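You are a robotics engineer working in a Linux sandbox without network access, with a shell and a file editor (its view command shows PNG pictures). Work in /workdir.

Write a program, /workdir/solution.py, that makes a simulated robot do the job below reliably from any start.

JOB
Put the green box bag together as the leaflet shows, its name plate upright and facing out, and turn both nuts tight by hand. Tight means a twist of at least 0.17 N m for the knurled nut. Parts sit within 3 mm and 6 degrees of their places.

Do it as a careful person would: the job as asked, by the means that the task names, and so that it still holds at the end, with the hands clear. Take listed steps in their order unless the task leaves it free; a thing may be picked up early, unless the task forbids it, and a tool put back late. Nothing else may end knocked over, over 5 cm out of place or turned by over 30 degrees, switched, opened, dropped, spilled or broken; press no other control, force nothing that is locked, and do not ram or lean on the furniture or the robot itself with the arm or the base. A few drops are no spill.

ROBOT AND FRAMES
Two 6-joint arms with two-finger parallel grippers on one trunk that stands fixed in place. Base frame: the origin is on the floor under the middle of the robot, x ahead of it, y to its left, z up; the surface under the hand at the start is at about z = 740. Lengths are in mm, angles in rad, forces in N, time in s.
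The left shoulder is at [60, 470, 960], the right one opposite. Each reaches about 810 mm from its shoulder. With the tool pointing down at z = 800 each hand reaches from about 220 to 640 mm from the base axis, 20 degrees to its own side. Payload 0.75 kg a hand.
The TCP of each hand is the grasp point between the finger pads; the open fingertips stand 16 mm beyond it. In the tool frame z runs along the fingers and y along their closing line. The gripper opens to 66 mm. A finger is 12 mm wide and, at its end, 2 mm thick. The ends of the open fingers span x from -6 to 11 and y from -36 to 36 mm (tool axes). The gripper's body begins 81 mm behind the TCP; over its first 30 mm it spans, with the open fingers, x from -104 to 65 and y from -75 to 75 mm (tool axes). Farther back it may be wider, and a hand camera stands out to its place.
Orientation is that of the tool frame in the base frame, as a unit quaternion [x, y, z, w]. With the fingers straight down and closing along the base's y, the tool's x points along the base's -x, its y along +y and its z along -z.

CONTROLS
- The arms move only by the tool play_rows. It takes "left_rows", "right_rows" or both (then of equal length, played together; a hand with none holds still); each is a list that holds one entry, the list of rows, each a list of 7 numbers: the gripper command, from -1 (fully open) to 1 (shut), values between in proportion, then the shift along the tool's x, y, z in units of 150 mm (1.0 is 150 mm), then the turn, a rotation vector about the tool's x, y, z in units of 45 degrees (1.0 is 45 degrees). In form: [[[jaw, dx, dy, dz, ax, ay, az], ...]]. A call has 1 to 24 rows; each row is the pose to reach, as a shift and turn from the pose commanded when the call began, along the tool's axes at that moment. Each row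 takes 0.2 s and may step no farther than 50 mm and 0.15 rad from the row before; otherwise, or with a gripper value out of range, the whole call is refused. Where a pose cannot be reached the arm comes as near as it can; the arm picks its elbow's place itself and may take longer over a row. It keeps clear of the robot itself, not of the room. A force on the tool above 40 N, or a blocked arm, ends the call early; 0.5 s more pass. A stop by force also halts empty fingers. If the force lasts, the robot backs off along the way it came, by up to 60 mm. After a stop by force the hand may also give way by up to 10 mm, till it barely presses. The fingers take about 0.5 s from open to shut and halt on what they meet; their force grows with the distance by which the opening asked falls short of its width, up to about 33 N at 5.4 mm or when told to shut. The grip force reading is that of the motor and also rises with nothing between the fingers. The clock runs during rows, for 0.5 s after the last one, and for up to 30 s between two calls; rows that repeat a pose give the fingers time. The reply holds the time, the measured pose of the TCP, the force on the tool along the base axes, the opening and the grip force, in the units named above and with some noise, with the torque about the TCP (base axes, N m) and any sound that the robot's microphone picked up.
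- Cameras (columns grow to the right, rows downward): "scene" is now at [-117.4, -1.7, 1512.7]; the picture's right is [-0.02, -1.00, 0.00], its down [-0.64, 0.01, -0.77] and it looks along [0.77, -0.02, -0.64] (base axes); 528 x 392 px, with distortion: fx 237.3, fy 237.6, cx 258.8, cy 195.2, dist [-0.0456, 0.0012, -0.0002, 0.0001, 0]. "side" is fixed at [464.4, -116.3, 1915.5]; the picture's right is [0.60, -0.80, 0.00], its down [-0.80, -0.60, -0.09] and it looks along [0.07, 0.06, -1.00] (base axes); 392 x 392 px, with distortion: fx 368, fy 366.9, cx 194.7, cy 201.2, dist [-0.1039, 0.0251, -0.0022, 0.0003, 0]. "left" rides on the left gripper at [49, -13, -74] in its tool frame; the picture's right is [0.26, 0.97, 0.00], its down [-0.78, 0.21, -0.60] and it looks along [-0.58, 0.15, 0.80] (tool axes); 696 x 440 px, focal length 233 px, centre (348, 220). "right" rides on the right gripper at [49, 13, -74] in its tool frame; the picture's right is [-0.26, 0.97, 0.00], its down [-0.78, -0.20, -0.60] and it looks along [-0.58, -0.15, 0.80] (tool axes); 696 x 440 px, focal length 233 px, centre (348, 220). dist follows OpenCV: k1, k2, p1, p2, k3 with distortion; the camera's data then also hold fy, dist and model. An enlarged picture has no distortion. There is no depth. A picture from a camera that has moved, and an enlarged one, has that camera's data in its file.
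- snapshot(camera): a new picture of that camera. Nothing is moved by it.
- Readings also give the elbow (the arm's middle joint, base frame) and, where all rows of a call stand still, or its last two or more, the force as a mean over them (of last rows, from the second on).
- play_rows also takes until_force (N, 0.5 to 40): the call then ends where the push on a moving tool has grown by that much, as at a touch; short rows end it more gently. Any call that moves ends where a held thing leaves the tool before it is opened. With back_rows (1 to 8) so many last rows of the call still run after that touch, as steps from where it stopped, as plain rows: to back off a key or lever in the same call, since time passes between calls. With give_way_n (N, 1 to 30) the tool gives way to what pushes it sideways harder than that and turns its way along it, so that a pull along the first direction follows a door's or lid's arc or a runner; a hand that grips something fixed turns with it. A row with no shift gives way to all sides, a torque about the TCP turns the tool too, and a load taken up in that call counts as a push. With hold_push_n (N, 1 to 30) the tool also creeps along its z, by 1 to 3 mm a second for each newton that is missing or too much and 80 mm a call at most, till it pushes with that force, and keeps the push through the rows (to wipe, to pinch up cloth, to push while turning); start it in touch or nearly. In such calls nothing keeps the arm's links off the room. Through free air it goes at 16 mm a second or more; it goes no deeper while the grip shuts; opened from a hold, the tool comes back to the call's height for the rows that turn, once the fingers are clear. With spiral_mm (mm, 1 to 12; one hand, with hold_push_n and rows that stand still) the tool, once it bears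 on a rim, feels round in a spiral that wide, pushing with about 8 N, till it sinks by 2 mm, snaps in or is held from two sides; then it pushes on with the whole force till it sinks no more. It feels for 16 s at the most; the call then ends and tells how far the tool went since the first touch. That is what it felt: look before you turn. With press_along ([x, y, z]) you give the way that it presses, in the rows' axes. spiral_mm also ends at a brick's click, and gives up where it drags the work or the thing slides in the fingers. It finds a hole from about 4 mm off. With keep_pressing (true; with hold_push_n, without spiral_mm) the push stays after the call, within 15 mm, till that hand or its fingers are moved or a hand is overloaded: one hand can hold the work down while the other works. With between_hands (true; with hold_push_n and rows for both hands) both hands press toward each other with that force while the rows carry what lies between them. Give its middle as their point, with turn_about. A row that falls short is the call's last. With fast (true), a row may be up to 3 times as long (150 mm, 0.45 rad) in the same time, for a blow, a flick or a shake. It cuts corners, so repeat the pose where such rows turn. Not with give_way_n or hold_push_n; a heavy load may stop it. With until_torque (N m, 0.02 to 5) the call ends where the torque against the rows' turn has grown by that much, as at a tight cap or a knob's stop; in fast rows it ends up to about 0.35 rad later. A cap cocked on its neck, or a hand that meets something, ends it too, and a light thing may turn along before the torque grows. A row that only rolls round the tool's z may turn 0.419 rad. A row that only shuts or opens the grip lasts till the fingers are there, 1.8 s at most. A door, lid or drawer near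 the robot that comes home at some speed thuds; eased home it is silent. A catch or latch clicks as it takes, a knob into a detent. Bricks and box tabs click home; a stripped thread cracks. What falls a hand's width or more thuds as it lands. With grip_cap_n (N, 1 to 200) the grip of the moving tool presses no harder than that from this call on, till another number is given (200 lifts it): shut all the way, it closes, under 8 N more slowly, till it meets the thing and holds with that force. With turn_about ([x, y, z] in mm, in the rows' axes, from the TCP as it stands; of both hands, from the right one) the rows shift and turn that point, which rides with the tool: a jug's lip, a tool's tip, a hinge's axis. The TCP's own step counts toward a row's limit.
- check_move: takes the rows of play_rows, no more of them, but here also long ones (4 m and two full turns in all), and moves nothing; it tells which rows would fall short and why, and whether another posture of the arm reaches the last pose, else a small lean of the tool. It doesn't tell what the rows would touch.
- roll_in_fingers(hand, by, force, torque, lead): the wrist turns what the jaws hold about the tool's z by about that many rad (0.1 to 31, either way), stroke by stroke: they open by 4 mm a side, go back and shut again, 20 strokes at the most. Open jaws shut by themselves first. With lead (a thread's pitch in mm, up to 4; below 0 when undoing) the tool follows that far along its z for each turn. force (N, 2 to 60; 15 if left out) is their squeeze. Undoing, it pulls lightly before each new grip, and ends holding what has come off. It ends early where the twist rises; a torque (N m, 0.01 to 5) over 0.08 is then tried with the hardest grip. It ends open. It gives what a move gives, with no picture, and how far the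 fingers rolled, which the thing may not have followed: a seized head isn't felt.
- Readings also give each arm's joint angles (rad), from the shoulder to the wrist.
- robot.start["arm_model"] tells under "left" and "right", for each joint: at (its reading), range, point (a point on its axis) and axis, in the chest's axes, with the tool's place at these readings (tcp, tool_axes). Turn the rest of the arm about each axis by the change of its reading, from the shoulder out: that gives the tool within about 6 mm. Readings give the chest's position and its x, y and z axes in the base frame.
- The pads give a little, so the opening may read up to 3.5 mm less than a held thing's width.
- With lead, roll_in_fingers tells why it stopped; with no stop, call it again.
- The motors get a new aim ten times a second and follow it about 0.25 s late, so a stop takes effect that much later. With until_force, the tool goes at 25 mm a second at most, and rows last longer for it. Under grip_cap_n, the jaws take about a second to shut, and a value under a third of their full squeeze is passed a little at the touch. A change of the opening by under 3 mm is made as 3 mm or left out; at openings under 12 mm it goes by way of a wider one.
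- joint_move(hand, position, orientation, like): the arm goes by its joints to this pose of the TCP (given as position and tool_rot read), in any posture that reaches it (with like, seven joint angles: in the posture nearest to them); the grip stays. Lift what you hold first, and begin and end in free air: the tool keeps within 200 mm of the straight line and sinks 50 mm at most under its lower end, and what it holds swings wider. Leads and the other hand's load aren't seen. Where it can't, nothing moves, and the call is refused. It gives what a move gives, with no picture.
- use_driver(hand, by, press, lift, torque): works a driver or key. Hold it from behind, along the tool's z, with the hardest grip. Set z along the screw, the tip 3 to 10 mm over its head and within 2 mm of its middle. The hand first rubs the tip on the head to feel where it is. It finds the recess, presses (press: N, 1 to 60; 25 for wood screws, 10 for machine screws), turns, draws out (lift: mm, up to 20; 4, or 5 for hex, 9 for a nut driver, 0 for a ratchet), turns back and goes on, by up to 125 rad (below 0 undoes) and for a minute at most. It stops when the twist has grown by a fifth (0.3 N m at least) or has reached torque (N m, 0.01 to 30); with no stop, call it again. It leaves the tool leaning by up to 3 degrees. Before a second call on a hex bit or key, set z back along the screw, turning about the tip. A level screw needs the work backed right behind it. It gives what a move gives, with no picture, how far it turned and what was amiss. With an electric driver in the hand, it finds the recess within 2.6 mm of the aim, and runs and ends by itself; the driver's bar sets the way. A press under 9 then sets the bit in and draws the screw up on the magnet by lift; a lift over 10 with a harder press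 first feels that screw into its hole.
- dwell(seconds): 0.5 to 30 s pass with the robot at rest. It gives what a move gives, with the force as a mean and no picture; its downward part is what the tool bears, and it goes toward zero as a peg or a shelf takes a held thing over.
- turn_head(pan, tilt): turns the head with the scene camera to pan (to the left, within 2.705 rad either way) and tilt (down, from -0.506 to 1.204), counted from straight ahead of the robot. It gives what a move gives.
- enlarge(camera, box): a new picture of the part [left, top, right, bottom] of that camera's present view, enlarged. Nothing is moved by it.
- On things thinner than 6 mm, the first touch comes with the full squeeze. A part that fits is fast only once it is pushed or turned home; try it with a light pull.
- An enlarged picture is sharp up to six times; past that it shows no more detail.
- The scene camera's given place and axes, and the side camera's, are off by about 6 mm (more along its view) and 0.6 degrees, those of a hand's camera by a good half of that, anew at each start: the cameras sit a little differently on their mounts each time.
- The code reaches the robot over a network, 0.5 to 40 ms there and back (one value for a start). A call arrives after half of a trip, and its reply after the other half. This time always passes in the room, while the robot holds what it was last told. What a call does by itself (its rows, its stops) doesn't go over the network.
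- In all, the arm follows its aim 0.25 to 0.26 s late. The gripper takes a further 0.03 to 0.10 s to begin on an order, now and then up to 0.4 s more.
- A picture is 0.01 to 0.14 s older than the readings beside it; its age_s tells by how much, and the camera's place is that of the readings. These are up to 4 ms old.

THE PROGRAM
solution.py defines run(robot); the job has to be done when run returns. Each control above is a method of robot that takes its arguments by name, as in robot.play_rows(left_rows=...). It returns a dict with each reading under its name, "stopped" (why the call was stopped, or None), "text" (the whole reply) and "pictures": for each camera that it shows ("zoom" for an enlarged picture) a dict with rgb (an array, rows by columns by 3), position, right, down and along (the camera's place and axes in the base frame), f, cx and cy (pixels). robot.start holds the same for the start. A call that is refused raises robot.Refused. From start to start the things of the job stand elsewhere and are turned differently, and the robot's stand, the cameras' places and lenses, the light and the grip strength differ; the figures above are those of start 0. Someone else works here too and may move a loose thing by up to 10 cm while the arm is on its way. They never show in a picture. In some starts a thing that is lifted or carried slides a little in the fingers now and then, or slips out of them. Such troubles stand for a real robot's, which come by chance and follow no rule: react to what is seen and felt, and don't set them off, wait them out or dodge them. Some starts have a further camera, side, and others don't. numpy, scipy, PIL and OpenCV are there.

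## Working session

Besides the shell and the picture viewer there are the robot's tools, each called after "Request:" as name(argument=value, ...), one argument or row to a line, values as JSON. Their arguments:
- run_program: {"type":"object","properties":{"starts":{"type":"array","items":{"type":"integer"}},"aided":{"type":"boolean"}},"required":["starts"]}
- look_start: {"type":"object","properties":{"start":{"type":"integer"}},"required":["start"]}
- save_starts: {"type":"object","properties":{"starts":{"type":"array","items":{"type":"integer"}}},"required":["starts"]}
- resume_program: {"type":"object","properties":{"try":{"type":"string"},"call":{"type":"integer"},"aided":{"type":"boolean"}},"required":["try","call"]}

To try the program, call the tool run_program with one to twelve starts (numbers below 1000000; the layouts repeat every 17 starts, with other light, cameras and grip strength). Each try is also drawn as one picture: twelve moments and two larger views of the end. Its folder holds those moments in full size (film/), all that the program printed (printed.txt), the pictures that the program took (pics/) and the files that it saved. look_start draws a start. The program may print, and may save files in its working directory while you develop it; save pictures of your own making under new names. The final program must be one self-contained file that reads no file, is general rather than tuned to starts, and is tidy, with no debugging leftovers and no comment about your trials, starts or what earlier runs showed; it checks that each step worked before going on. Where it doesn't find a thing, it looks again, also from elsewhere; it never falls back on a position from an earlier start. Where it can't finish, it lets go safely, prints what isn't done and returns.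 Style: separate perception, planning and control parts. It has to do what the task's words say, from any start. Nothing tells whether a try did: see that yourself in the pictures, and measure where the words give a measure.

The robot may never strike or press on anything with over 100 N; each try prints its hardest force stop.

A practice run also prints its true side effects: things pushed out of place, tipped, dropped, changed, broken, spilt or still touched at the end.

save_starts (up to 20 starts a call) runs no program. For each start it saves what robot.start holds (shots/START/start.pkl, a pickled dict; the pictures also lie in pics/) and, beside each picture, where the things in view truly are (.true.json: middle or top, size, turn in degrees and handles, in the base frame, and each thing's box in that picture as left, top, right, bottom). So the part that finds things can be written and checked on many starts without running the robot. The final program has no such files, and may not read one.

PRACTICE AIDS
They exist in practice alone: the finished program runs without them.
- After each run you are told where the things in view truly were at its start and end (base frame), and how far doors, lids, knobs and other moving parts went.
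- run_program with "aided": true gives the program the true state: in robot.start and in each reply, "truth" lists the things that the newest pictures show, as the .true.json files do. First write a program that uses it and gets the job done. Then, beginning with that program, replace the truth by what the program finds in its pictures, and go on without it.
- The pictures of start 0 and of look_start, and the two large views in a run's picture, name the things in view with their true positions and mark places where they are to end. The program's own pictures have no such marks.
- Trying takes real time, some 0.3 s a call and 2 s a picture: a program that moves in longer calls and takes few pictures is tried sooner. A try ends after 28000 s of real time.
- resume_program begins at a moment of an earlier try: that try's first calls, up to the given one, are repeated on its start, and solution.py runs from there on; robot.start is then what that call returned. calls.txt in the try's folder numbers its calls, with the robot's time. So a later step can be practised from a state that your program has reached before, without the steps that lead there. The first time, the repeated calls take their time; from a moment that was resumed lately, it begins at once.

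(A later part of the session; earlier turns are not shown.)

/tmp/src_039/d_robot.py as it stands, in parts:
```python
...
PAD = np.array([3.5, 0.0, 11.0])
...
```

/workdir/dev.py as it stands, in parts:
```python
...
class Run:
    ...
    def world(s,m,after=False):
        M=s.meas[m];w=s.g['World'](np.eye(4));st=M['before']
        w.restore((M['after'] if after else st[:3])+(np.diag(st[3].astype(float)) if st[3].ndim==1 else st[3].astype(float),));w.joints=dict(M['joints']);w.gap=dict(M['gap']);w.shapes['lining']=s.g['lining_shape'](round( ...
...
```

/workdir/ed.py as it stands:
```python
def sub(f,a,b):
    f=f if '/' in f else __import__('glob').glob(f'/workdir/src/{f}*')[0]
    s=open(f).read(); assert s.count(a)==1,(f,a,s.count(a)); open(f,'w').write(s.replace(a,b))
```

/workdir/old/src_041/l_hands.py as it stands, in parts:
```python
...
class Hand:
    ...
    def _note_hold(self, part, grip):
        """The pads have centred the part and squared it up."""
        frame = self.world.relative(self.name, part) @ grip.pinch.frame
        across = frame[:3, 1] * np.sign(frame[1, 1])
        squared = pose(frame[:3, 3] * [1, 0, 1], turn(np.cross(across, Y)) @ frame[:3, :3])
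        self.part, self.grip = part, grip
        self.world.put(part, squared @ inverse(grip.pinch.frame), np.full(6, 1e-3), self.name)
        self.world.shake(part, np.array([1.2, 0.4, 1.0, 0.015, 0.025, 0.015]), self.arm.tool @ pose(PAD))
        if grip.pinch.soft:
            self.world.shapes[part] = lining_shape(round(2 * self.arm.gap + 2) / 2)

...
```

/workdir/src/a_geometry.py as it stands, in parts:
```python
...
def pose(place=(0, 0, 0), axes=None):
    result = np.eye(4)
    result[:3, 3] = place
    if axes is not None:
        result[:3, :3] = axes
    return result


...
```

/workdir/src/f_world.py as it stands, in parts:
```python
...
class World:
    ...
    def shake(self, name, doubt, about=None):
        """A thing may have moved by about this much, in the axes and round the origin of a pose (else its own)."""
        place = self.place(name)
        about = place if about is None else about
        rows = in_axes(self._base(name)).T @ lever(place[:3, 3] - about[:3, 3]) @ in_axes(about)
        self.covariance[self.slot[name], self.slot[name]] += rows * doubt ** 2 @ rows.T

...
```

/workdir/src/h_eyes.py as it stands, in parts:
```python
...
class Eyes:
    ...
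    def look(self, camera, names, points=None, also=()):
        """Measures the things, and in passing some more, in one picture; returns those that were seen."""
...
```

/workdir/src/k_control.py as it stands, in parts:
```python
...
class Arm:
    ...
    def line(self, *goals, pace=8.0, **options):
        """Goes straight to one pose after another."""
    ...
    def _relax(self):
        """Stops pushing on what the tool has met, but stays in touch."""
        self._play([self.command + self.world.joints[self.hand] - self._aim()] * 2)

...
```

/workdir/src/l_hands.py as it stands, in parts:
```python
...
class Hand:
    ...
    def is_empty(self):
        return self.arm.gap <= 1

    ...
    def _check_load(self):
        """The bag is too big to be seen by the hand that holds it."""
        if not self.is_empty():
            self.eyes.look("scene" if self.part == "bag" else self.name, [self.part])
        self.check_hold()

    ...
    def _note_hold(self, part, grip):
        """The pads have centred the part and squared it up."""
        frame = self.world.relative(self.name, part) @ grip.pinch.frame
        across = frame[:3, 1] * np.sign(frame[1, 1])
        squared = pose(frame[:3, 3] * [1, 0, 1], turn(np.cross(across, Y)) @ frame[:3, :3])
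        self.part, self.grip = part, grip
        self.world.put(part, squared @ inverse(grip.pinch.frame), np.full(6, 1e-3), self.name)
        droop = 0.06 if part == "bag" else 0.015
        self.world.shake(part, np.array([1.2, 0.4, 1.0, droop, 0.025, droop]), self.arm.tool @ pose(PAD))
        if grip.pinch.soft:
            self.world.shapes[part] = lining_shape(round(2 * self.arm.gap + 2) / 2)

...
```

```bash
cd /workdir && cat src/k_control.py; cat src/d_robot.py
```

```text
# =============================================================================
# Control: the arms
# =============================================================================

class Link:
    """Calls the robot, and hands each reply's readings to the world."""

    def __init__(self, robot, world):
        self.robot, self.world, self.last = robot, world, robot.start
        self._read(robot.start)

    def _read(self, reply):
        self.last = reply
        for hand in HANDS:
            q = np.delete(reply[hand + "_joint angles"], 2)
            slope = jacobian(hand, q)[:3]
            miss = reply[hand + "_position"] - forward(hand, q)[:3, 3]
            q = q + slope.T @ np.linalg.solve(slope @ slope.T + 150 ** 2 * np.eye(3), miss)
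            self.world.read(hand, q, reply[hand + "_finger_gap"])

    def call(self, control, **arguments):
        try:
            reply = getattr(self.robot, control)(**arguments)
        except self.robot.Refused as refusal:
            raise Setback(f"{control} was refused: {refusal}") from refusal
        if "left_joint angles" in reply:
            self._read(reply)
        return reply


class Arm:
    """The joints stop short of their command by their friction. That is made up for, and a pose is met best when
    every joint comes in from the same side each time."""

    FRICTION = np.array([2.3, 14, 4.5, 2.7, 2, 3.4]) / 1000
    RUN_UP = np.array([16, 20, 12, 22, 14, 22]) / 1000
    EASE_IN = (0.3, 0.55, 0.75, 0.88, 0.96, 1.0)
    FIRM_TOUCH = 15.0

    def __init__(self, link, world, hand):
        self.link, self.world, self.hand = link, world, hand
        self.command, self.opening = world.joints[hand], WIDEST
        self.sag, self.side = np.array([0, 18, 7, 0, 2, 0]) / 1000, np.ones(6)

    @property
    def tool(self):
        return self.world.place(self.hand)

    @property
    def gap(self):
        return self.world.gap[self.hand]

    @property
    def push(self):
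        """The force with which the tool bears down."""
        return self.link.last[self.hand + "_ft_force"][2]

    @property
    def twist(self):
        """The torque with which the wrist, pointing down, turns clockwise."""
        return self.link.last[self.hand + "_moment"][2]

    def _rows(self, commands):
        start = inverse(forward(self.hand, self.command))
        steps = [step_between(np.eye(4), start @ forward(self.hand, q)) for q in commands]
        jaw = 1 - 2 * self.opening / WIDEST
        return {self.hand + "_rows": [[[jaw, *(s[:3] / 150).tolist(), *(s[3:] / (45 * DEG)).tolist()] for s in steps]]}

    def _play(self, commands, **options):
        for first in range(0, len(commands), 24):
            part = commands[first:first + 24]
            reply = self.link.call("play_rows", **self._rows(part), **options)
            self.command = part[-1]
            if reply["stopped"] or np.abs(self.world.joints[self.hand] - self.command).max() > 0.15:
                self.command = self.world.joints[self.hand]
                raise Setback(f"the {self.hand} arm was stopped: {reply['stopped']}")

    def _aim(self):
        """The joint angles that the present command is meant to give."""
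        return self.command + self.sag - self.FRICTION * self.side

    def _commands(self, joints):
        """Commands that bring the joints to these angles one after another, in spite of sag and friction."""
        commands, before = [], self._aim()
        for q in joints:
            turning = (q - before) * self.side < -0.002
            self.side = np.where(turning, -self.side, self.side)
            before = np.where((q - before) * self.side > 0, q, before)
            commands.append(q - self.sag + self.FRICTION * self.side)
        return commands

    def _learn(self, rate):
        self.sag = self.sag + rate * (self.world.joints[self.hand] - self._aim())

    def _paced(self, path, pace):
        """Rows along a path of joint angles, starting and ending gently."""
        fine = np.vstack([np.linspace(a, b, int(np.abs(b - a).max() / 0.04) + 2) for a, b in zip(path, path[1:])])
        tools = [forward(self.hand, q) for q in fine]
        steps = np.array([step_between(a, b) for a, b in zip(tools, tools[1:])])
        time = np.r_[0, np.cumsum(np.maximum(norm(steps[:, :3]), 290 * norm(steps[:, 3:])) / pace + 1e-9)]
        count = int(np.ceil(time[-1])) + 2
        rates = np.minimum(np.minimum(np.arange(1, count + 1), np.arange(count, 0, -1)), 3)
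        rates = rates if 3 * time[-1] <= 1.05 * rates.sum() else np.insert(rates, count // 2, 3)
        at = np.cumsum(rates) / rates.sum() * time[-1]
        return list(np.array([np.interp(at, time, joint) for joint in fine.T]).T)

    def follow(self, path, pace=30.0, free=True, **options):
        self._play(self._commands(self._paced(path, pace)), **options)
        if free:
            self._learn(0.6)

    def line(self, *goals, pace=8.0, **options):
        """Goes straight to one pose after another."""
        start = self.world.tool_at(self.hand, self._aim())
        tools = [start]
        for a, b in zip((start, *goals), goals):
            step = step_between(a, b)
            count = int(max(norm(step[:3]), 200 * norm(step[3:])) / 15) + 1
            tools += [nudged(a, step * (k + 1) / count) for k in range(count)]
        self.follow([self.world.joints_for(self.hand, tool) for tool in tools], pace, free=False, **options)

    def _relax(self):
        """Stops pushing on what the tool has met, but stays in touch."""
        self._play([self.command + self.world.joints[self.hand] - self._aim()] * 2)

    def sink(self, goal):
        """Goes straight to a pose, and makes up for it where the joints stop a little short without a touch."""
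        along = unit(step_between(self.tool, goal)[:3])
        self.line(goal, pace=5)
        for _ in range(2):
            if 1.2 < step_between(self.tool, goal)[:3] @ along < 6 and self.push < 4.5:
                self._learn(0.8)
                self.line(goal, pace=5)
        if self.push > self.FIRM_TOUCH:
            self._relax()

    def lower(self, goal):
        """Goes straight down to a pose, or until what the hand holds bears on something."""
        try:
            self.line(goal, pace=3, until_force=self.FIRM_TOUCH)
        except Setback:
            self._relax()

    def move_by(self, way, pace):
        self.line(pose(way) @ self.world.tool_at(self.hand, self._aim()), pace=pace)

    def rise(self, by, pace=8.0):
        self.move_by(by * UP, pace)

    def press(self, force, level):
        """Sinks in small steps until the tool is down at a level and pushes with a force; tells whether it does."""
        for _ in range(25):
            if self.push > force * (1 if self.tool[2, 3] < level + 2.5 else 2.5):
                return True
            self.rise(-1.5, 1.5)
        return False

    def rolled_to(self, angle):
        """The roll that brings the wrist to an angle from the middle of its range."""
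        return angle + SIDE[self.hand] * self.command[5]

    def roll(self, angle, sink=0.0, step=0.14, **options):
        """Turns the tool about its own axis, sinking a little on the way; tells whether it got all the way round."""
        change = np.linalg.solve(jacobian(self.hand, self._aim()), [0, 0, -sink, 0, 0, 0])
        change[5] -= SIDE[self.hand] * angle
        count = int(abs(angle) / step) + 1
        commands = self.command + np.outer(np.arange(1, count + 1) / count, change)
        slack = (self.world.joints[self.hand] - self.command) * [1, 1, 1, 1, 1, 0]
        try:
            for part in np.array_split(commands, int(abs(angle) / 2.9) + 1):
                self._play(part, **options)
        except Setback:
            self._play([self.command - slack])
            return False
        return True

    def unwind(self):
        """Takes the twist off the wrist."""
        self._play([np.r_[self.command[:5], self.world.joints[self.hand][5]]] * 2)

    def travel(self, goal):
        self.follow(Surroundings(self.world, self.hand).route(goal, max(self.gap, self.opening)))

    def get_clear(self):
        path = Surroundings(self.world, self.hand).way_out(self.gap)
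        if len(path) > 1:
            self.follow(path, 10.0)

    def jump(self, q):
        """Goes by its joints through free air; this also tells the robot the command outright."""
        tool = forward(self.hand, q)
        self.link.call("joint_move", hand=self.hand, position=tool[:3, 3].tolist(),
                       orientation=Rotation.from_matrix(tool[:3, :3]).as_quat().tolist(),
                       like=np.insert(q, 2, 0).tolist())
        self.command = q

    def miss(self, goal, points, along):
        """How far points that ride on the tool are from where they should be: across a direction, and along it."""
        off = apply(self.tool, points) - apply(goal, points)
        return norm(off - np.outer(off @ along, along)).max(), np.abs(off @ along).max()

    def settle(self, goal, points, along, tolerance, tries=10):
        """Comes in along a direction, again and again, until the points (tool frame) are where the goal has them."""
        q = self.world.joints_for(self.hand, goal)
        back = self.world.joints_for(self.hand, pose(-12 * along) @ goal)
        side = np.where(q - back < -0.003, -1.0, 1.0)
        run_up = back - side * self.RUN_UP
        for k in range(tries):
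            self._play(self._commands(self._paced([self._aim(), back], 20) + [run_up]
                                      + [run_up + (q - run_up) * share for share in self.EASE_IN]))
            across, short = self.miss(goal, points, along)
            self._learn(0.85 if across > 2 or short > 3 else 0.4)
            if max(across / tolerance, short / 1.2) < 1 + 0.1 * k:
                return True
        return False

    def pause(self):
        self._play([self.command] * 3)

    def let_fingers_settle(self):
        for _ in range(5):
            before = self.gap
            self.pause()
            if abs(self.gap - before) < 0.5:
                return

    def open_to(self, opening):
        self.opening = min(opening, WIDEST)
        self.pause()

    def shut(self, force):
        self.opening = 0.0
        self._play([self.command] * 5, grip_cap_n=force)


# =============================================================================
# Models: the robot
# =============================================================================

HANDS = ("left", "right")
SIDE = {"left": 1, "right": -1}
SHOULDER = {hand: np.array([60.0, 470.0 * side, 960.0]) for hand, side in SIDE.items()}
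UPPER_ARM, FOREARM, TOOL_LENGTH = np.array([59.55, 0.0, 300.0]), 300.0, 199.8
JOINT_LOW = np.array([-3.0, -1.75, 0.40, -2.6, 0.35, -2.95])
JOINT_HIGH = np.array([3.0, 1.15, 3.00, 2.6, 2.15, 2.95])
WIDEST = 66.0
PAD = np.array([3.5, 0.0, 11.0])

FINGER_TIP = np.vstack([box((-1.44, 8.45), (0, 1.47), (15.9,)), box((-21.2, 19.95), (5.38, 25.26), (-40,))])
FINGER_ROOT = np.vstack([FINGER_TIP[4:], box((-24, 29), (7, 32), (-56, -81))])
FINGERS = [Shape([("black", mirrored(p, y=s)) for p in (FINGER_TIP, FINGER_ROOT)], grain=4) for s in BOTH]
OPEN_FINGERS = Shape([("black", mirrored(FINGER_TIP + Y * WIDEST / 2, y=s)) for s in BOTH],
                     grain=1, trust=lambda p: p[:, 2] > -30)
HAND_BODY = Shape([("black", box(*sides)) for sides in (
    ((-34, 34), (-76, 76), (-135, -75)), ((30, 66), (-27, 27), (-105, -65)),
    ((-104, -30), (-30, 30), (-155, -100)), ((-40, 40), (-40, 40), (-230, -135)))], grain=8)
LINK = Shape([("black", box((-32, 32), (-38, 38), (0, 300)))], grain=10)
BASE_PLATE = Shape([("black", box((-150, 180), (-700, 700), (TABLE, 833)))], grain=8)


def other(hand):
    return "left" if hand == "right" else "right"


def links(hand, q):
    """The frames of the six joints (each before its link), their axes, and the tool's pose."""
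    frames, axes, now = [], [], pose(SHOULDER[hand])
    offsets = (0, 0, 0), UPPER_ARM, (0, 0, FOREARM), (0, 0, 0), (0, 0, 0), (0, 0, TOOL_LENGTH)
    for angle, rolls, offset in zip(q, (1, 0, 0, 1, 0, 1), offsets):
        axis = np.array([0.0, 1 - rolls, -SIDE[hand] * rolls])
        now = now @ pose(axes=turn(axis * angle))
        frames.append(now)
        axes.append(now[:3, :3] @ axis)
        now = now @ pose(offset)
    return np.array(frames), np.array(axes), now


def forward(hand, q):
    return links(hand, q)[2]


def jacobian(hand, q, point=None):
    """How a point riding on the tool (the TCP if none) shifts and turns with the joints."""
    frames, axes, tool = links(hand, q)
    return np.vstack([np.cross(axes, (tool[:3, 3] if point is None else point) - frames[:, :3, 3]).T, axes.T])


def weight_on_joints(hand, q):
    """Roughly the torque (N m) of the arm's own weight on each joint."""
    frames, axes, tool = links(hand, q)
    at = frames[:, :3, 3]
    masses = (1, 0.3 * at[1] + 0.7 * at[2], 0.8), (2, (at[2] + at[3]) / 2, 0.75), (5, (at[4] + tool[:3, 3]) / 2, 0.9)
    return sum(np.sum(axes * np.cross(place - at, -0.0098 * mass * UP), 1) * (np.arange(6) <= last)
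               for last, place, mass in masses)


def backward(hand, tool):
    """Joint angles for a pose, with the elbow up and the wrist bent down."""
    spin = -SIDE[hand]
    wrist = tool[:3, 3] - TOOL_LENGTH * tool[:3, 2] - SHOULDER[hand]
    upper, crook = norm(UPPER_ARM), np.arctan2(UPPER_ARM[0], UPPER_ARM[2])
    bend = np.arccos(np.clip((wrist @ wrist - upper ** 2 - FOREARM ** 2) / (2 * upper * FOREARM), -1, 0.998))
    waist = np.arctan2(wrist[1], wrist[0])
    lift = (np.arctan2(np.hypot(*wrist[:2]), wrist[2]) - crook
            - np.arctan2(FOREARM * np.sin(bend), upper + FOREARM * np.cos(bend)))
    m = (rot_z(waist) @ rot_y(lift + bend + crook)).T @ tool[:3, :3]
    return np.array([spin * waist, lift, bend + crook, spin * np.arctan2(m[1, 2], m[0, 2]),
                     np.arccos(np.clip(m[2, 2], -1, 1)), spin * np.arctan2(m[2, 1], -m[2, 0])])


def room_in_joints(q):
    """How far the nearest joint is from the end of its easy range; below zero the pose is out of reach."""
    return np.minimum(q - JOINT_LOW, JOINT_HIGH - q).min()


def pointing_down(yaw=0.0, lean=0.0):
    """Tool axes with the camera facing along yaw, and the wrist leaning back to the camera's side."""
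    return rot_z(yaw) @ rot_y(np.pi - lean)


def camera_mount(hand):
    """The hand camera's pose in the tool frame, as built."""
    side = SIDE[hand]
    axes = np.array([[0.256 * side, 0.967, 0], [-0.776, 0.2055 * side, -0.596], [-0.576, 0.153 * side, 0.803]]).T
    return pose((48.3, -12.75 * side, -73.8), Rotation.from_matrix(axes).as_matrix())


def finger_bodies(tool, gap):
    return [(finger, tool @ shift(y=s * gap / 2)) for finger, s in zip(FINGERS, BOTH)]


def fingertips(gap):
    return np.vstack([mirrored(FINGER_TIP[:4] + Y * gap / 2, y=s) for s in BOTH])


def arm_bodies(hand, q, tool):
    frames = links(hand, q)[0]
    return [(HAND_BODY, tool), (LINK, frames[2]), (LINK, frames[1] @ pose(axes=rot_y(11 * DEG)))]
```

```bash
cd /workdir && cat src/f_world.py; ls runs/041_start209 runs/050_start209; grep -n -i "stop\|force" runs/041_start209/calls.txt | head -30; cat runs/041_start209/printed.txt
```

```text
# =============================================================================
# Perception: where everything is, and how surely
# =============================================================================

ENOUGH_EDGES = 0.55


def spread(across, up, tilt, yaw):
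    """Six standard deviations of a pose, from mm and degrees."""
    return np.array([across, across, up, tilt * DEG, tilt * DEG, yaw * DEG])


def lever(offset):
    """Carries a step over to a point that lies this far from the one it was told for."""
    result = np.eye(6)
    result[:3, 3:] = -skew(offset)
    return result


def in_axes(place):
    return np.kron(np.eye(2), place[:3, :3])


class World:
    """A Kalman filter over a tree of frames. Hands ride on arms whose errors are learnt as it goes, cameras on
    hands, and things stand on the table (None), ride on a hand, or sit on a stand or in the bag."""

    ARM_ERRORS = np.r_[[0.025] * 6, 5, 5, 5, 0.001, 0.0015, 0.004, 0.004]  # joint zeros, base shift, sag
    TOOL_WOBBLE = spread(0.35, 0.35, 0.12, 0.1)
    PICTURE_ERROR = spread(0.1, 0.15, 0.12, 0.08)

    def __init__(self, scene_camera):
        frames = (*HANDS, "left camera", "right camera", "scene camera", *THINGS)
        arm = len(self.ARM_ERRORS)
        self.arm_slot = {hand: slice(k * arm, (k + 1) * arm) for k, hand in enumerate(HANDS)}
        self.slot = {name: slice(2 * arm + 6 * k, 2 * arm + 6 * k + 6) for k, name in enumerate(frames)}
        self.covariance = np.diag(np.r_[self.ARM_ERRORS, self.ARM_ERRORS, np.zeros(6 * len(frames))] ** 2)
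        self.errors = {hand: np.zeros(arm) for hand in HANDS}
        self.parent, self.local, self.joints, self.gap = {}, {}, {}, {}
        self.missed, self.upset = set(), set()
        self.last_place = {name: pose((*WORK_AREA.mean(0), TABLE)) for name in THINGS}
        self.shapes = {name: kind_of(name).shape for name in THINGS} | {hand: OPEN_FINGERS for hand in HANDS}
        self.put("scene camera", scene_camera, spread(6, 6, 0.6, 0.6))
        for hand in HANDS:
            self.put(hand, np.eye(4), self.TOOL_WOBBLE)
            self.put(hand + " camera", camera_mount(hand), spread(2.8, 2.8, 0.3, 0.3), hand)
        for stand, stock in STOCK.items():
            for part, offset in stock.items():
                self.put(part, offset, spread(1.0, 0.2, 0.7, 0.7), stand)

    # --- the tree -------------------------------------------------------------------------------------------

    def put(self, name, local, doubt, parent=None):
        """Starts afresh with a frame."""
        slot = self.slot[name]
        self.parent[name], self.local[name] = parent, local
        self.covariance[slot, :] = self.covariance[:, slot] = 0
        self.covariance[slot, slot] = np.diag(doubt ** 2)

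    def forget(self, name):
        if self.knows(name):
            self.last_place[name] = self.place(name)
        self.local.pop(name, None)

    def lose(self, name):
        """A thing may have fallen, and may lie anyhow."""
        self.forget(name)
        self.upset.add(name)

    def miss(self, name):
        """A thing isn't seen where it was. The first time, it or its stand has likely just been shifted."""
        if name in self.missed:
            self.lose(name)
        elif not self.in_bag(name):
            self.forget(self.parent[name] or name)
        self.missed.add(name)

    def flip(self, name, flip):
        """A thing turns out to lie another way round than was thought."""
        change = np.eye(len(self.covariance))
        change[self.slot[name], self.slot[name]] = lever(self.local[name][:3, :3] @ flip[:3, 3])
        self.local[name], self.covariance = self.local[name] @ flip, change @ self.covariance @ change.T

    def swap(self, a, b):
        """Two like things on the table change names."""
        order = np.arange(len(self.covariance))
        order[self.slot[a]], order[self.slot[b]] = order[self.slot[b]].copy(), order[self.slot[a]].copy()
        self.covariance = self.covariance[np.ix_(order, order)]
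        self.local[a], self.local[b] = self.local[b], self.local[a]

    def knows(self, name):
        return name is None or (name in self.local and self.knows(self.parent[name]))

    def things(self):
        return [name for name in THINGS if self.knows(name)]

    def load_of(self, name):
        """The parts that a thing carries, and where; also while its own place isn't known."""
        return {part: self.local[part] for part in SEATS if part in self.local and self.parent[part] == name}

    def in_bag(self, name):
        return name in self.load_of("bag")

    def riding_on(self, frame):
        """The things that move with a frame."""
        own = [name for name in THINGS if name in self.local and self.parent[name] == frame]
        return own + [name for child in own for name in self.riding_on(child)]

    def _true_joints(self, hand, q):
        errors = self.errors[hand]
        return q + errors[:6] + np.r_[0, errors[9:], 0] * weight_on_joints(hand, q)

    def _base(self, name):
        """The pose of what a frame rides on."""
        if name in HANDS:
            return pose(self.errors[name][6:9]) @ forward(name, self._true_joints(name, self.joints[name]))
        return np.eye(4) if self.parent[name] is None else self.place(self.parent[name])

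    def place(self, name):
        if name not in self.local:
            raise Setback(f"the place of the {name} isn't known")
        return self._base(name) @ self.local[name]

    def relative(self, frame, name):
        return inverse(self.place(frame)) @ self.place(name)

    def joints_for(self, hand, tool):
        """What the joints read when the tool is truly at this pose."""
        true = backward(hand, pose(-self.errors[hand][6:9]) @ tool @ inverse(self.local[hand]))
        return 2 * true - self._true_joints(hand, true)

    def tool_at(self, hand, q):
        return pose(self.errors[hand][6:9]) @ forward(hand, self._true_joints(hand, q)) @ self.local[hand]

    def _slope(self, name, point):
        """How a point riding on a frame shifts and turns with the filter's state."""
        rows = np.zeros((6, len(self.covariance)))
        while name is not None:
            rows[:, self.slot[name]] = lever(point - self.place(name)[:3, 3]) @ in_axes(self._base(name))
            if name in HANDS:
                q = self.joints[name]
                joints = jacobian(name, self._true_joints(name, q), point)
                rows[:, self.arm_slot[name]] = np.c_[joints, np.eye(6, 3), (joints * weight_on_joints(name, q))[:, 1:5]]
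            name = self.parent[name]
        return rows

    def _relative_slope(self, frame, name):
        origin = self.place(name)[:3, 3]
        return self._slope(name, origin) - self._slope(frame, origin)

    def doubt(self, frame, name):
        """The covariance of a thing's pose as against a frame, in base axes."""
        rows = self._relative_slope(frame, name)
        return rows @ self.covariance @ rows.T

    def attach(self, name, parent):
        """From now on the thing moves with another frame."""
        place, rows = self.place(name), self._relative_slope(parent, name)
        self.parent[name] = parent
        base = self._base(name)
        self.local[name] = inverse(base) @ place
        change = np.eye(len(self.covariance))
        change[self.slot[name]] = in_axes(base).T @ rows
        self.covariance = change @ self.covariance @ change.T

    def shake(self, name, doubt, about=None):
        """A thing may have moved by about this much, in the axes and round the origin of a pose (else its own)."""
        place = self.place(name)
        about = place if about is None else about
        rows = in_axes(self._base(name)).T @ lever(place[:3, 3] - about[:3, 3]) @ in_axes(about)
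        self.covariance[self.slot[name], self.slot[name]] += rows * doubt ** 2 @ rows.T

    def _move(self, state):
        self.errors = {hand: self.errors[hand] + state[self.arm_slot[hand]] for hand in HANDS}
        self.local = {name: nudged(local, state[self.slot[name]]) for name, local in self.local.items()}

    def know(self, name, place, doubt):
        """Takes in that a thing is at a place, within a doubt."""
        rows = self._slope(name, self.place(name)[:3, 3])
        gain = self.covariance @ rows.T @ np.linalg.inv(rows @ self.covariance @ rows.T + np.diag(doubt ** 2))
        self._move(gain @ step_between(self.place(name), place))
        self.covariance -= gain @ rows @ self.covariance

    def read(self, hand, q, gap):
        """New readings. What the arm's model leaves unexplained changes as the arm moves."""
        keep = np.exp(-norm(q - self.joints.get(hand, q)) / 0.6)
        slot = self.slot[hand]
        self.joints[hand], self.gap[hand] = q, gap
        self.local[hand] = nudged(np.eye(4), keep * step_between(np.eye(4), self.local[hand]))
        self.covariance[slot, :] *= keep
        self.covariance[:, slot] *= keep
        self.covariance[slot, slot] += np.diag((1 - keep ** 2) * self.TOOL_WOBBLE ** 2)

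    def readings(self):
        return dict(self.joints), dict(self.gap)

    @contextmanager
    def as_in(self, picture):
        """The arms as they were when a picture was taken."""
        now, (self.joints, self.gap) = self.readings(), picture.readings
        try:
            yield
        finally:
            self.joints, self.gap = now

    def snapshot(self):
        return dict(self.errors), dict(self.local), dict(self.parent), self.covariance.copy()

    def restore(self, saved):
        self.errors, self.local, self.parent = (dict(part) for part in saved[:3])
        self.covariance = saved[3].copy()

    # --- measuring ------------------------------------------------------------------------------------------

    def bodies(self, names):
        return [(self.shapes[name], self.place(name)) for name in names]

    def in_the_way(self, camera, name):
        """All that may hide a thing from a camera, or lie behind it."""
        bodies = self.bodies([thing for thing in self.things() if thing != name]) + [(BASE_PLATE, np.eye(4))]
        if self.knows("bag") and not (name == "lining" and self.in_bag(name)):
            bodies.append((SHADE, self.place("bag")))
        for hand in HANDS:
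            tool = self.place(hand)
            if name != hand:
                bodies += finger_bodies(tool, self.gap[hand])
            if camera != hand + " camera":
                bodies += arm_bodies(hand, self.joints[hand], tool)
        return bodies

    def edges(self, picture, name, extra=np.zeros(6)):
        bodies = [(self.shapes[name], nudged(self.place(name), extra))] + self.in_the_way(picture.camera, name)
        return Edges(picture, self.place(picture.camera), bodies)

    def measure(self, picture, name):
        """Fits a thing (or a hand's open fingers) to a picture, and keeps the result if enough of its edges are
        there. Returns that share, or None if too little of the thing is in view."""
        saved, rows = self.snapshot(), self._relative_slope(picture.camera, name)
        prior = rows @ self.covariance @ rows.T + np.diag(self.PICTURE_ERROR ** 2)
        information, step = np.linalg.inv(prior), np.zeros(6)
        gain = self.covariance @ rows.T @ information
        edges = self.edges(picture, name)
        if len(edges) < 25:
            return None
        doubt = np.median(edges.doubt(prior))
        for width in [None] * (int(doubt > 0.8) + int(doubt > 8)) + [2.5, 1.5, 1.0]:
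            if width is None:
                step = step + edges.search(prior, -information @ step)
            else:
                change, told, share = edges.refine(prior, -information @ step, width)
                step = step + change
            self.restore(saved)
            self._move(gain @ step)
            edges = self.edges(picture, name, step - rows @ gain @ step)
            if len(edges) < 15:
                share = 0.0
                break
        if share < ENOUGH_EDGES:
            self.restore(saved)
            return share
        rows = self._relative_slope(picture.camera, name)
        prior = rows @ self.covariance @ rows.T + np.diag(self.PICTURE_ERROR ** 2)
        gain = self.covariance @ rows.T @ np.linalg.inv(prior)
        self.covariance -= gain @ (prior - np.linalg.inv(np.linalg.inv(prior) + told)) @ gain.T
        self.covariance = (self.covariance + self.covariance.T) / 2
        return share
runs/041_start209:
calls.txt
film
film.png
pics
printed.txt
solution.py

runs/050_start209:
calls.txt
dev.pkl
film
film.png
log.txt
pics
printed.txt
solution.py
Setback: the left arm was stopped: stopped in row 11 (left hand): the held thing left the tool; the commanded pose is now the measured one
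Setback: the left arm was stopped: stopped in row 7 (left hand): the force on the tool passed its limit at 44 N (the readings are from after the stop); the commanded pose is now the measured one
Setback: the left arm was stopped: stopped in row 11 (left hand): the force on the tool passed its limit at 46 N (the readings are from after the stop); the commanded pose is now the measured one
Setback: the left arm was stopped: stopped in row 10 (left hand): the force on the tool passed its limit at 40 N (the readings are from after the stop); the commanded pose is now the measured one
Setback: the left arm was stopped: stopped in row 11 (left hand): the force on the tool passed its limit at 40 N (the readings are from after the stop); the commanded pose is now the measured one
Setback: the left arm was stopped: stopped in row 11 (left hand): the force on the tool passed its limit at 40 N (the readings are from after the stop); the commanded pose is now the measured one
Setback: the left arm was stopped: stopped in row 11 (left hand): the force on the tool passed its limit at 40 N (the readings are from after the stop); the commanded pose is now the measured one
Setback: the left arm was stopped: stopped in row 11 (left hand): the force on the tool passed its limit at 40 N (the readings are from after the stop); the commanded pose is now the measured one
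Setback: the left arm was stopped: stopped in row 11 (left hand): the force on the tool passed its limit at 40 N (the readings are from after the stop); the commanded pose is now the measured one
Setback: the left arm was stopped: stopped in row 10 (left hand): the held thing left the tool; the commanded pose is now the measured one
Done: the bag is put together, and both nuts are tight
```

```bash
cd /workdir && grep -n "" runs/041_start209/calls.txt | sed -n 60,175p | cut -c1-170
```

```text
60:60 104.5 s play_rows
61:61 105.9 s play_rows
62:62 108.5 s play_rows
63:63 111.0 s play_rows
64:64 114.0 s play_rows
65:65 115.1 s play_rows
66:66 116.2 s play_rows
67:67 117.4 s play_rows
68:68 118.8 s play_rows
69:69 121.4 s play_rows
70:70 124.0 s play_rows
71:71 126.6 s play_rows
72:72 127.7 s play_rows
73:73 128.9 s play_rows
74:74 130.0 s play_rows
75:75 131.3 s play_rows
76:76 133.8 s play_rows
77:77 136.4 s play_rows
78:78 138.9 s play_rows
79:79 141.5 s play_rows
80:80 142.7 s play_rows
81:81 143.8 s play_rows
82:82 145.0 s play_rows
83:83 146.4 s play_rows
84:84 149.0 s play_rows
85:85 151.5 s play_rows
86:86 154.2 s play_rows
87:87 155.4 s play_rows
88:88 156.5 s play_rows
89:89 157.7 s play_rows
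90:90 159.1 s play_rows
91:91 161.7 s play_rows
92:92 164.2 s play_rows
93:93 166.7 s play_rows
94:94 169.5 s play_rows
95:95 170.6 s play_rows
96:96 171.8 s play_rows
97:97 172.9 s play_rows
98:98 174.4 s play_rows
99:99 176.9 s play_rows
100:100 179.5 s play_rows
101:101 182.0 s play_rows
102:102 184.7 s play_rows
103:103 185.8 s play_rows
104:104 186.9 s play_rows
105:105 188.1 s play_rows
106:106 189.5 s play_rows
107:107 192.1 s play_rows
108:108 194.6 s play_rows
109:109 197.4 s play_rows
110:110 198.6 s play_rows
111:111 199.7 s play_rows
112:112 200.9 s play_rows
113:113 202.3 s play_rows
114:114 204.9 s play_rows
115:115 207.2 s play_rows
116:116 208.4 s play_rows
117:117 209.7 s play_rows
118:118 215.2 s play_rows
119:119 216.7 s play_rows
120:120 217.5 s joint_move
121:121 219.0 s play_rows
122:122 220.1 s play_rows
123:123 220.2 s enlarge
124:124 220.2 s enlarge
125:125 222.3 s enlarge
126:126 228.2 s play_rows
127:127 231.0 s play_rows
128:128 231.1 s enlarge
129:129 236.5 s play_rows
130:130 239.3 s play_rows
131:131 240.0 s joint_move
132:132 245.8 s play_rows
133:133 248.4 s play_rows
134:134 248.4 s enlarge
135:135 253.8 s play_rows
136:136 256.6 s play_rows
137:137 257.4 s joint_move
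138:138 259.1 s enlarge
139:139 259.1 s enlarge
140:140 264.9 s play_rows
141:141 267.1 s play_rows
142:142 267.1 s enlarge
143:143 272.5 s play_rows
144:144 274.9 s play_rows
145:145 275.7 s joint_move
146:146 281.6 s play_rows
147:147 282.7 s play_rows
148:148 282.8 s enlarge
149:149 288.2 s play_rows
150:150 289.3 s play_rows
151:151 290.1 s joint_move
152:152 296.5 s enlarge
153:153 296.6 s enlarge
154:154 296.6 s enlarge
155:155 300.1 s play_rows
156:156 305.6 s play_rows
157:157 306.9 s play_rows
158:158 307.0 s enlarge
159:159 308.2 s play_rows
160:160 310.8 s play_rows
161:161 313.5 s play_rows
162:162 316.0 s play_rows
163:163 318.6 s play_rows
164:164 321.1 s play_rows
165:165 321.1 s enlarge
166:166 323.2 s play_rows
167:167 324.3 s play_rows
168:168 326.3 s play_rows
169:169 328.5 s play_rows
170:170 328.6 s enlarge
171:171 337.4 s play_rows
172:172 340.6 s play_rows
173:173 340.6 s enlarge
174:174 341.3 s enlarge
175:175 343.9 s play_rows
```

```bash
cd /workdir && cat > /tmp/e1.py <<'EOF'
from ed import sub
sub('l','''        """The bag is too big to be seen by the hand that holds it."""
        if not self.is_empty():
            self.eyes.look("scene" if self.part == "bag" else self.name, [self.part])
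''','''        """The bag is too big to be seen by the hand that holds it."""
        if not self.is_empty() and self.part != "bag":
            self.eyes.look(self.name, [self.part])
''')
sub('l','''        droop = 0.06 if part == "bag" else 0.015
        self.world.shake(part, np.array([1.2, 0.4, 1.0, droop, 0.025, droop]), self.arm.tool @ pose(PAD))
''','''        self.world.shake(part, np.array([1.2, 0.4, 1.0, 0.015, 0.025, 0.015]), self.arm.tool @ pose(PAD))
''')
sub('k','''        """Goes straight down to a pose, or until what the hand holds bears on something."""
        try:
            self.line(goal, pace=3, until_force=self.FIRM_TOUCH)
        except Setback:
            self._relax()
''','''        """Goes straight down to a pose, or until what the hand holds bears on something. The joints' friction can
        feel like a touch, so only a second one is believed."""
        for _ in range(2):
            try:
                return self.line(goal, pace=3, until_force=self.FIRM_TOUCH)
            except Setback:
                self._relax()
''')
EOF
PYTHONPATH=. python3 /tmp/e1.py && grep -n "^LIFT\|LIFT *[,=]" src/*.py | head -3; cat src/j_plans.py
```

```text
src/j_plans.py:7:LIFT, STAND_OFF, RUN_IN = 28.0, 25.0, 15.0


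# =============================================================================
# Planning: which hand takes a part, how, and where to
# =============================================================================

LIFT, STAND_OFF, RUN_IN = 28.0, 25.0, 15.0
FINGER_PLAY = 1.2
MOST_SLANT, EASY_SLANT = 51 * DEG, 35 * DEG
RELAY_COST = 5.0
WORK_PLACE = pose((264, 12, TABLE), rot_z(-90 * DEG))  # where both arms reach the bag well


def in_work_place(name, place):
    points = apply(inverse(WORK_PLACE) @ place, kind_of(name).shape.cloud)
    return (np.abs(points[:, :2]) < (165, 95)).all(1).any()


def depth_in(shape, tool, opening):
    """How far the tool, given in a shape's frame, has to back off until its fingers are clear of that."""
    points = apply(inverse(tool), shape.cloud)
    near = (np.abs(points[:, :2] - PAD[:2]) < (30, opening / 2 + 30)).all(1)
    return FINGER_TIP[0, 2] - points[near, 2].min(initial=FINGER_TIP[0, 2])


class Grip:
    """A way to hold a part: the tool's pose in the part's frame. A nut is held close to the wrist's own axis."""

    def __init__(self, shape, pinch, lean, flipped, on_axis):
        corner_drop = 5 * (abs(np.cos(lean)) + abs(np.sin(lean)) - 1)
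        pad = PAD * [0.3, 1, 1] if on_axis else PAD
        self.tool = (pinch.frame @ shift(z=-corner_drop) @ pose(axes=rot_y(lean) @ rot_z(np.pi * flipped))
                     @ pose(-pad))
        self.pinch, self.lean, self.width = pinch, abs(lean), pinch.width
        self.opening, self.parting = min(pinch.width + 20, WIDEST), min(pinch.width + 10, WIDEST)
        self.depth = depth_in(shape, self.tool, self.opening)

    def slid_to(self, tool):
        grip = copy(self)
        grip.tool = tool
        return grip

    def clears(self, shape):
        """Whether the hand touches the part with its pads alone."""
        fingers = [body for gap in (self.width + 3, self.opening) for body in finger_bodies(self.tool, gap)]
        return (HAND_BODY.distance(apply(inverse(self.tool), shape.cloud), 10) > 7
                and all(finger.distance(apply(inverse(place), shape.cloud), 1.0) > 0.5 for finger, place in fingers))


@lru_cache(None)
def all_grips(kind):
    grips = [Grip(kind.shape, pinch, lean, flipped, kind is KINDS["nut"] and lean == 0) for pinch in kind.pinches
             for lean in np.r_[-50:51:5] * DEG for flipped in (0, 1)]
    return [grip for grip in grips if grip.clears(kind.shape)]


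def gripping_pose(shape, place, grip):
    """The tool's pose for a grip. Beside a thin part that lies on the table, the fingertips touch down."""
    tool = place @ grip.tool
    if apply(place, shape.hull)[:, 2].max() < TABLE + 8.5 and np.ptp(shape.hull @ place[2, :3]) < 7:
        tool = raised(tool, TABLE - 1 - apply(tool, fingertips(grip.opening))[:, 2].min())
    return tool


def slant(tool):
    return np.arccos(np.clip(-tool[2, 2], -1, 1))


def within_reach(hand, point, reach=680.0):
    """Whether a point over the table isn't plainly too far for a hand."""
    return norm((point - SHOULDER[hand])[:2]) < reach


def safe_tilt(shape, place):
    """From how far over a part falls back into the way it lies at a place."""
    size = np.ptp(shape.hull @ (rot_z(-yaw_of(place)) @ place[:3, :3]).T, axis=0)
    return 0.6 * np.arctan2(size[:2].min(), size[2])


def seat_of(world, name):
    """Where a part belongs, going by what it slides into."""
    seats = [world.place(host) @ inverse(SEATS.get(host, np.eye(4))) @ SEATS[name] for host in fit_of(name).hosts]
    return nudged(seats[0], step_between(seats[0], seats[-1]) / 2)


def ways_round(name):
    """The turns that make no difference to a part."""
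    kind = kind_of(name)
    return [pose(axes=rot_z(a)) for a in np.arange(12) * 30 * DEG] if kind.is_round else kind.alike


def lead_in(name, turned, corner):
    """Poses of a part, as against its seat, that bring it in. A snug part dips one lower corner in on a slant, until
    that lies against the wall, and comes upright as it sinks; so it finds its way from 2 mm off."""
    fit, half = fit_of(name), kind_of(name).shape.high
    toward, snug = fit.snug * np.array([*corner, 0]), fit.snug.sum()
    drop = 5.5 if snug == 2 else 6.5
    tilt = np.array([-toward[1] * drop / (2 * half[1]), toward[0] * drop / (2 * half[0]), 0])
    stages = [(-3.1, -3, 1), (2.1, 7.5, 1)] + [(2.0, 12.5, 0.9)] * int(snug == 2) + [(0.5, drop * snug + 9, 0)]
    return [pose(toward * (half + aside) + (0, fit.bias, fit.entry - depth), turn(share * tilt))
            @ pose(-toward * half) @ turned for aside, depth, share in stages[:None if snug else 2]]


class Carry:
    """A hand, its grip, and where the part is to go: a pose over the table, or a turn in its seat. before: the
    carry that has to come first."""

    def __init__(self, cost=np.inf, hand=None, grip=None, goal=None, before=None):
        self.cost, self.hand, self.grip, self.goal, self.before = cost, hand, grip, goal, before

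    def __lt__(self, rival):
        return self.cost < rival.cost

    def first(self):
        return self.before.first() if self.before else self


class Planner:
    """Plans for one part."""

    def __init__(self, world, name, banned=()):
        self.world, self.name, self.kind, self.banned = world, name, kind_of(name), banned
        self.around = {hand: Surroundings(world, hand, [name, *world.riding_on(name)]) for hand in HANDS}
        self.seatings = {}

    def _cost(self, hand, tool, grip, gap, rise, finger_room=2.0):
        """Of having the tool here, if it can also rise and back off from here."""
        top, back, around = raised(tool, rise), backed(tool, grip.depth + STAND_OFF), self.around[hand]
        if norm(apply(top, (0, 0, -TOOL_LENGTH)) - SHOULDER[hand]) > 615 or not around.reaches(top):
            return np.inf
        cost = around.cost(tool, gap, finger_room)
        return cost if cost < np.inf and around.cost(back, gap, 0.0) < np.inf else np.inf

    def _grips(self, place, wanted=lambda grip: True):
        """The ways to take the part from a place, the most upright first: (least cost, hand, grip)."""
        slants = [(slant(place @ grip.tool), grip) for grip in all_grips(self.kind) if wanted(grip)]
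        grips = [(grip.pinch.cost + (max(grip.lean, angle) / (20 * DEG)) ** 2, grip) for angle, grip in slants
                 if angle < MOST_SLANT]
        hands = [hand for hand in HANDS if within_reach(hand, apply(place, self.kind.shape.middle), 830)]
        return [(cost, hand, grip) for cost, grip in sorted(grips, key=lambda pair: pair[0])
                for hand in hands if (hand, grip) not in self.banned]

    def _pick_cost(self, hand, grip, place):
        return self._cost(hand, gripping_pose(self.kind.shape, place, grip), grip, grip.opening, 50)

    def picks(self, place, before=None):
        """All the ways in which the part can be taken from a place, the best first."""
        spent = before.cost + RELAY_COST if before else 0.0
        picks = [Carry(spent + least + self._pick_cost(hand, grip, place), hand, grip, None, before)
                 for least, hand, grip in self._grips(place)]
        return sorted(pick for pick in picks if pick.cost < np.inf)

    # --- to the seat ----------------------------------------------------------------------------------------

    def release_height(self, hand, tool, gap):
        """How far above its seat the part has to be let go, for the fingers to stay clear."""
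        fit = fit_of(self.name)
        heights = np.arange(fit.last, np.clip(fit.entry - 12, 1, 30), 1.5)
        return next((h for h in heights if min(self.around[hand].finger_room(raised(tool, h), g)
                                               for g in (gap - 10, gap)) >= FINGER_PLAY), None)

    def _fit_to_seat(self, grip):
        """A nut has to be held on the wrist's axis."""
        nut = inverse(grip.tool) @ pose(grip.pinch.frame[:3, 3])
        return grip.pinch.steady and (self.name not in NUTS or (slant(nut) < 4.5 * DEG and norm(nut[:2, 3]) < 3.5))

    def seating(self, hand, grip):
        """The best way round to bring the part to its seat."""
        best, seat, rise = Carry(), seat_of(self.world, self.name), fit_of(self.name).entry + LIFT
        for turned in ways_round(self.name) if self._fit_to_seat(grip) else ():
            tool = seat @ turned @ grip.tool
            if slant(tool) < MOST_SLANT + 2 * DEG and self.around[hand].reaches(raised(tool, rise)):
                height = self.release_height(hand, tool, grip.parting)
                if height is not None:
                    cost = self._cost(hand, raised(tool, height), grip, grip.parting, rise - height, FINGER_PLAY)
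                    best = min(best, Carry(cost + height / 10, hand, grip, turned))
        return best

    def to_seat(self, place):
        best, seat = Carry(), seat_of(self.world, self.name)
        hands = [hand for hand in HANDS if within_reach(hand, seat[:3, 3], 580)]
        for least, hand, grip in self._grips(place, self._fit_to_seat):
            if least > best.cost - 0.5:
                break
            known = self.seatings.get((hand, grip), Carry(0.0))
            cost = least + self._pick_cost(hand, grip, place) if hand in hands and known.cost < np.inf else np.inf
            if cost < best.cost - 0.5:
                known = self.seatings[hand, grip] = known if known.hand else self.seating(hand, grip)
                best = min(best, Carry(cost + known.cost, hand, grip, known.goal))
        return best

    # --- to a place on the table ----------------------------------------------------------------------------

    def _letting_go(self, grip, place):
        """The pose in which to let the part go so that it comes to lie at a place: tilted, if that spares the hand
        a steep slant."""
        if self.kind.is_round:
            place = place @ pose(axes=rot_z(-np.arctan2(grip.tool[1, 1], grip.tool[0, 1])))
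        tool = place @ grip.tool
        if slant(tool) <= EASY_SLANT:
            return place
        tilt = min(slant(tool) - EASY_SLANT, safe_tilt(self.kind.shape, place)) * unit(np.cross(UP, tool[:3, 2]))
        middle = apply(place, self.kind.shape.middle)
        return on_table(self.kind.shape, pose(middle, turn(tilt)) @ pose(-middle) @ place)

    def to_place(self, picks, place):
        best, steepest, tried = Carry(), MOST_SLANT + safe_tilt(self.kind.shape, place), set()
        for pick in picks:
            if pick.cost > best.cost - 0.5:
                break
            if self.kind.is_round or slant(place @ pick.grip.tool) < steepest:
                goal = self._letting_go(pick.grip, place)
                tool, tilt = goal @ pick.grip.tool, np.arccos(min(goal[2, :3] @ place[2, :3], 1))
                key = pick.hand, *tool.round(2).flat
                if slant(tool) < MOST_SLANT and key not in tried:
                    tried.add(key)
                    cost = pick.cost + 3 * tilt + self._cost(pick.hand, tool, pick.grip, pick.grip.parting, 50)
                    best = min(best, Carry(cost, pick.hand, pick.grip, goal, pick.before))
        return best

    def room_at(self, place):
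        before_robot = apply(place, self.kind.shape.hull)[:, 0].min() - BASE_PLATE.high[0]
        return self.kind.shape.distance(apply(inverse(place), self.around["left"].things), min(before_robot, 60.0))

    def _rests(self):
        """The ways in which the part lies safely, round its middle, and no more upset than it has to be."""
        shape = self.kind.shape
        rests = [rest @ alike for rest in self.kind.rests if safe_tilt(shape, rest) > 11 * DEG
                 for alike in self.kind.alike[:1 if is_upright(rest) else None]]
        most = max(tilt_of(rests[0]), min(tilt_of(self.world.place(self.name)), 90 * DEG)) + 30 * DEG
        rests = [rest for rest in rests if tilt_of(rest) < most]
        return [pose(-apply(rest, shape.middle) * [1, 1, 0]) @ rest for rest in rests]

    def _free_places(self, hands):
        """For the spots on the table that one of some hands gets to, the handiest first: the poses in which the part
        lies free there."""
        y, rests = -SEATS.get(self.name, np.eye(4))[0, 3], self._rests()
        handy = np.array([400.0, 240.0 * np.sign(y if abs(y) > 60 else self.world.place(self.name)[1, 3]), TABLE])
        spots, taken = box(range(260, 620, 35), range(-420, 421, 35), (TABLE,)), []
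        for spot in spots[np.argsort(norm(spots - handy))]:
            if all(norm(spot - used) > 50 for used in taken) and any(within_reach(hand, spot) for hand in hands):
                places = [pose(spot, rot_z(yaw)) @ rest for rest in rests for yaw in np.arange(12) * 30 * DEG]
                places = [place for place in places if self.room_at(place) > 35 and not in_work_place(self.name, place)]
                if len(places) > 2:
                    taken.append(spot)
                    yield places

    def _to_free_places(self, picks):
        """For each of some handy spots that the picks lead to: (carry, place) pairs, the best first."""
        for places in islice(self._free_places({pick.hand for pick in picks}), 14):
            carries = [(self.to_place(picks, place), place) for place in places]
            if any(carry.hand for carry, _ in carries):
                yield sorted((pair for pair in carries if pair[0].hand), key=lambda pair: pair[0])

    def anywhere(self, picks):
        return next((carries[0][0] for carries in self._to_free_places(picks)), Carry())

    def relay(self, picks):
        """The first of the carries, from place to place on the table, after which the part can go to its seat."""
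        for _ in range(3):
            reached, ways = [], []
            for carries in self._to_free_places(picks):
                reached.append(carries)
                costs = ((carry.cost + self.to_seat(place).cost, carry) for carry, place in carries)
                ways += islice((way for way in costs if way[0] < np.inf), 2)
                if len(ways) >= 5:
                    break
            if ways:
                return min(ways)[1].first()
            onward = [pair for carries in reached[:2] for pair in carries[::len(carries) // 9 + 1]]
            picks = sorted(pick for carry, place in onward for pick in self.picks(place, carry))
            picks = sorted({(pick.hand, pick.grip): pick for pick in picks[::-1]}.values())
        return Carry()

    # --- out of a corner ------------------------------------------------------------------------------------

    def _pushed(self, place, spot, way):
        """The poses that the part goes through as a fingertip pushes it at a spot; off its middle, that turns it."""
        shape = self.kind.shape
        girth = np.mean(norm(((shape.cloud - shape.middle) @ place[:3, :3].T)[:, :2]) ** 2) / 2
        for k in range(8):
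            at = spot + way * k / 8
            arm = (at - apply(place, shape.middle)) * [1, 1, 0]
            place = pose(at + way / 8, turn(np.cross(arm, way / 8) / (girth + arm @ arm))) @ pose(-at) @ place
            yield place

    def _sides(self, place):
        """Spots along the top of the part's sides, each with the direction that leads out."""
        points, normals, _ = skin_of(self.kind)
        points, normals, sides = apply(place, points), unit(normals) @ place[:3, :3].T, []
        for k in np.argsort(-points[:, 2]):
            if abs(normals[k, 2]) < 0.5 and all(norm((points[k] - spot)[:2]) > 12 for spot, _ in sides):
                sides.append((points[k], unit(normals[k] * [1, 1, 0])))
        return sides

    def push(self, place):
        """How a fingertip can push the part to where it can be taken: the hand, its first pose, and its way."""
        pushes, least = [], min(self.room_at(place), 6) - 1
        for spot, out in self._sides(place):
            for length in (35, 70):
                places = list(self._pushed(place, spot, -length * out))
                turned = norm(step_between(place, places[-1])[3:])
                if turned < 70 * DEG and all(self.room_at(one) >= least for one in places):
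                    pushes.append((length / 7 + 20 * turned - self.room_at(places[-1]), spot, out, length, places[-1]))
        for _, spot, out, length, end in sorted(pushes, key=lambda push: push[0]):
            start, way = np.r_[(spot + RUN_IN * out)[:2], max(spot[2] - 10, TABLE - 0.5)], -(length + RUN_IN) * out
            if len(self.picks(end)) > 2:
                touch = min(pressing_pose(self.world, hand, self.name, start, way) for hand in HANDS)
                if touch.hand:
                    return touch.hand, touch.goal, way
        return None, None, None


def viewing_pose(world, point, radius, height, sights):
    """The best hand and tool pose for a look at what lies within a radius of a point, with the fingers at a height
    over it. sights: the directions from which it has been seen already."""
    spots, bodies = circle(*point, 0.6 * radius, 12), world.bodies(world.things()) + [(BASE_PLATE, np.eye(4))]
    best = Carry()
    for hand in (hand for hand in HANDS if not world.riding_on(hand)):
        around = Surroundings(world, hand)
        for yaw, lean, more in box(np.arange(12) * 30 * DEG, np.r_[-15:46:15] * DEG, (0, 50, 100)):
            tool = pose(point, pointing_down(yaw, lean)) @ shift(15, 0, -height / np.cos(lean) - more)
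            cost = around.cost(tool, WIDEST, 20.0) + abs(lean) + more / 40
            if cost < best.cost:
                eye = (tool @ world.local[hand + " camera"])[:3, 3]
                cost += 10 * np.mean(cast(bodies, eye, spots - eye)[0] < 0.97)
                cost += sum(10 * max(unit(eye - point) @ sight - 0.65, 0) for sight in sights)
                best = min(best, Carry(cost, hand, goal=tool))
    return best.hand, best.goal


def pressing_pose(world, hand, name, spot, way=np.zeros(3)):
    """The best pose that has a hand's shut fingertips at a spot on or beside a part, free to go a way from there."""
    whole, others, best = Surroundings(world, hand), Surroundings(world, hand, [name]), Carry()
    stops = [(whole, 0, 45), (whole, 0, 4), (others, 0.5, 4), (others, 1, 4), (others, 1, 45)]
    for yaw, lean, _ in box(np.arange(12) * 30 * DEG, np.r_[-45:46:15] * DEG, (0,)):
        tool = pose(spot, pointing_down(yaw, lean)) @ pose(-fingertips(0).mean(0))
        tool = raised(tool, spot[2] - apply(tool, fingertips(0))[:, 2].min())
        cost = 4 * abs(lean) + 3 * abs(tool[:3, 1] @ unit(np.cross(way, UP))) - 8 * min(tool[:3, 2] @ unit(way), 0)
        for around, share, rise in stops:
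            cost += around.cost(pose(share * way + rise * UP) @ tool, 0) if cost < best.cost else np.inf
        best = min(best, Carry(cost, hand, goal=tool))
    return best


def steadying_pose(world, hand, nut):
    """The best pose in which a hand holds the handle's arch on the side that is far from a nut, clear of the other
    hand however that rolls; and its cost."""
    around = Surroundings(world, hand, ["handle"], np.arange(12) * 30 * DEG)
    away, crown = -np.sign(world.relative("handle", nut)[0, 3]), next(p for p in KINDS["handle"].pinches if p.steady)
    tools = [world.place("handle") @ shift(z=3.3) @ pose(axes=rot_y(away * along)) @ shift(z=-3.3) @ grip.tool
             for along in np.r_[20:41:10] * DEG for grip in all_grips(KINDS["handle"]) if grip.pinch is crown]
    costs = [around.cost(tool, WIDEST) + slant(tool) if around.reaches(raised(tool, 50)) else np.inf for tool in tools]
    return min(costs), tools[np.argmin(costs)]
```

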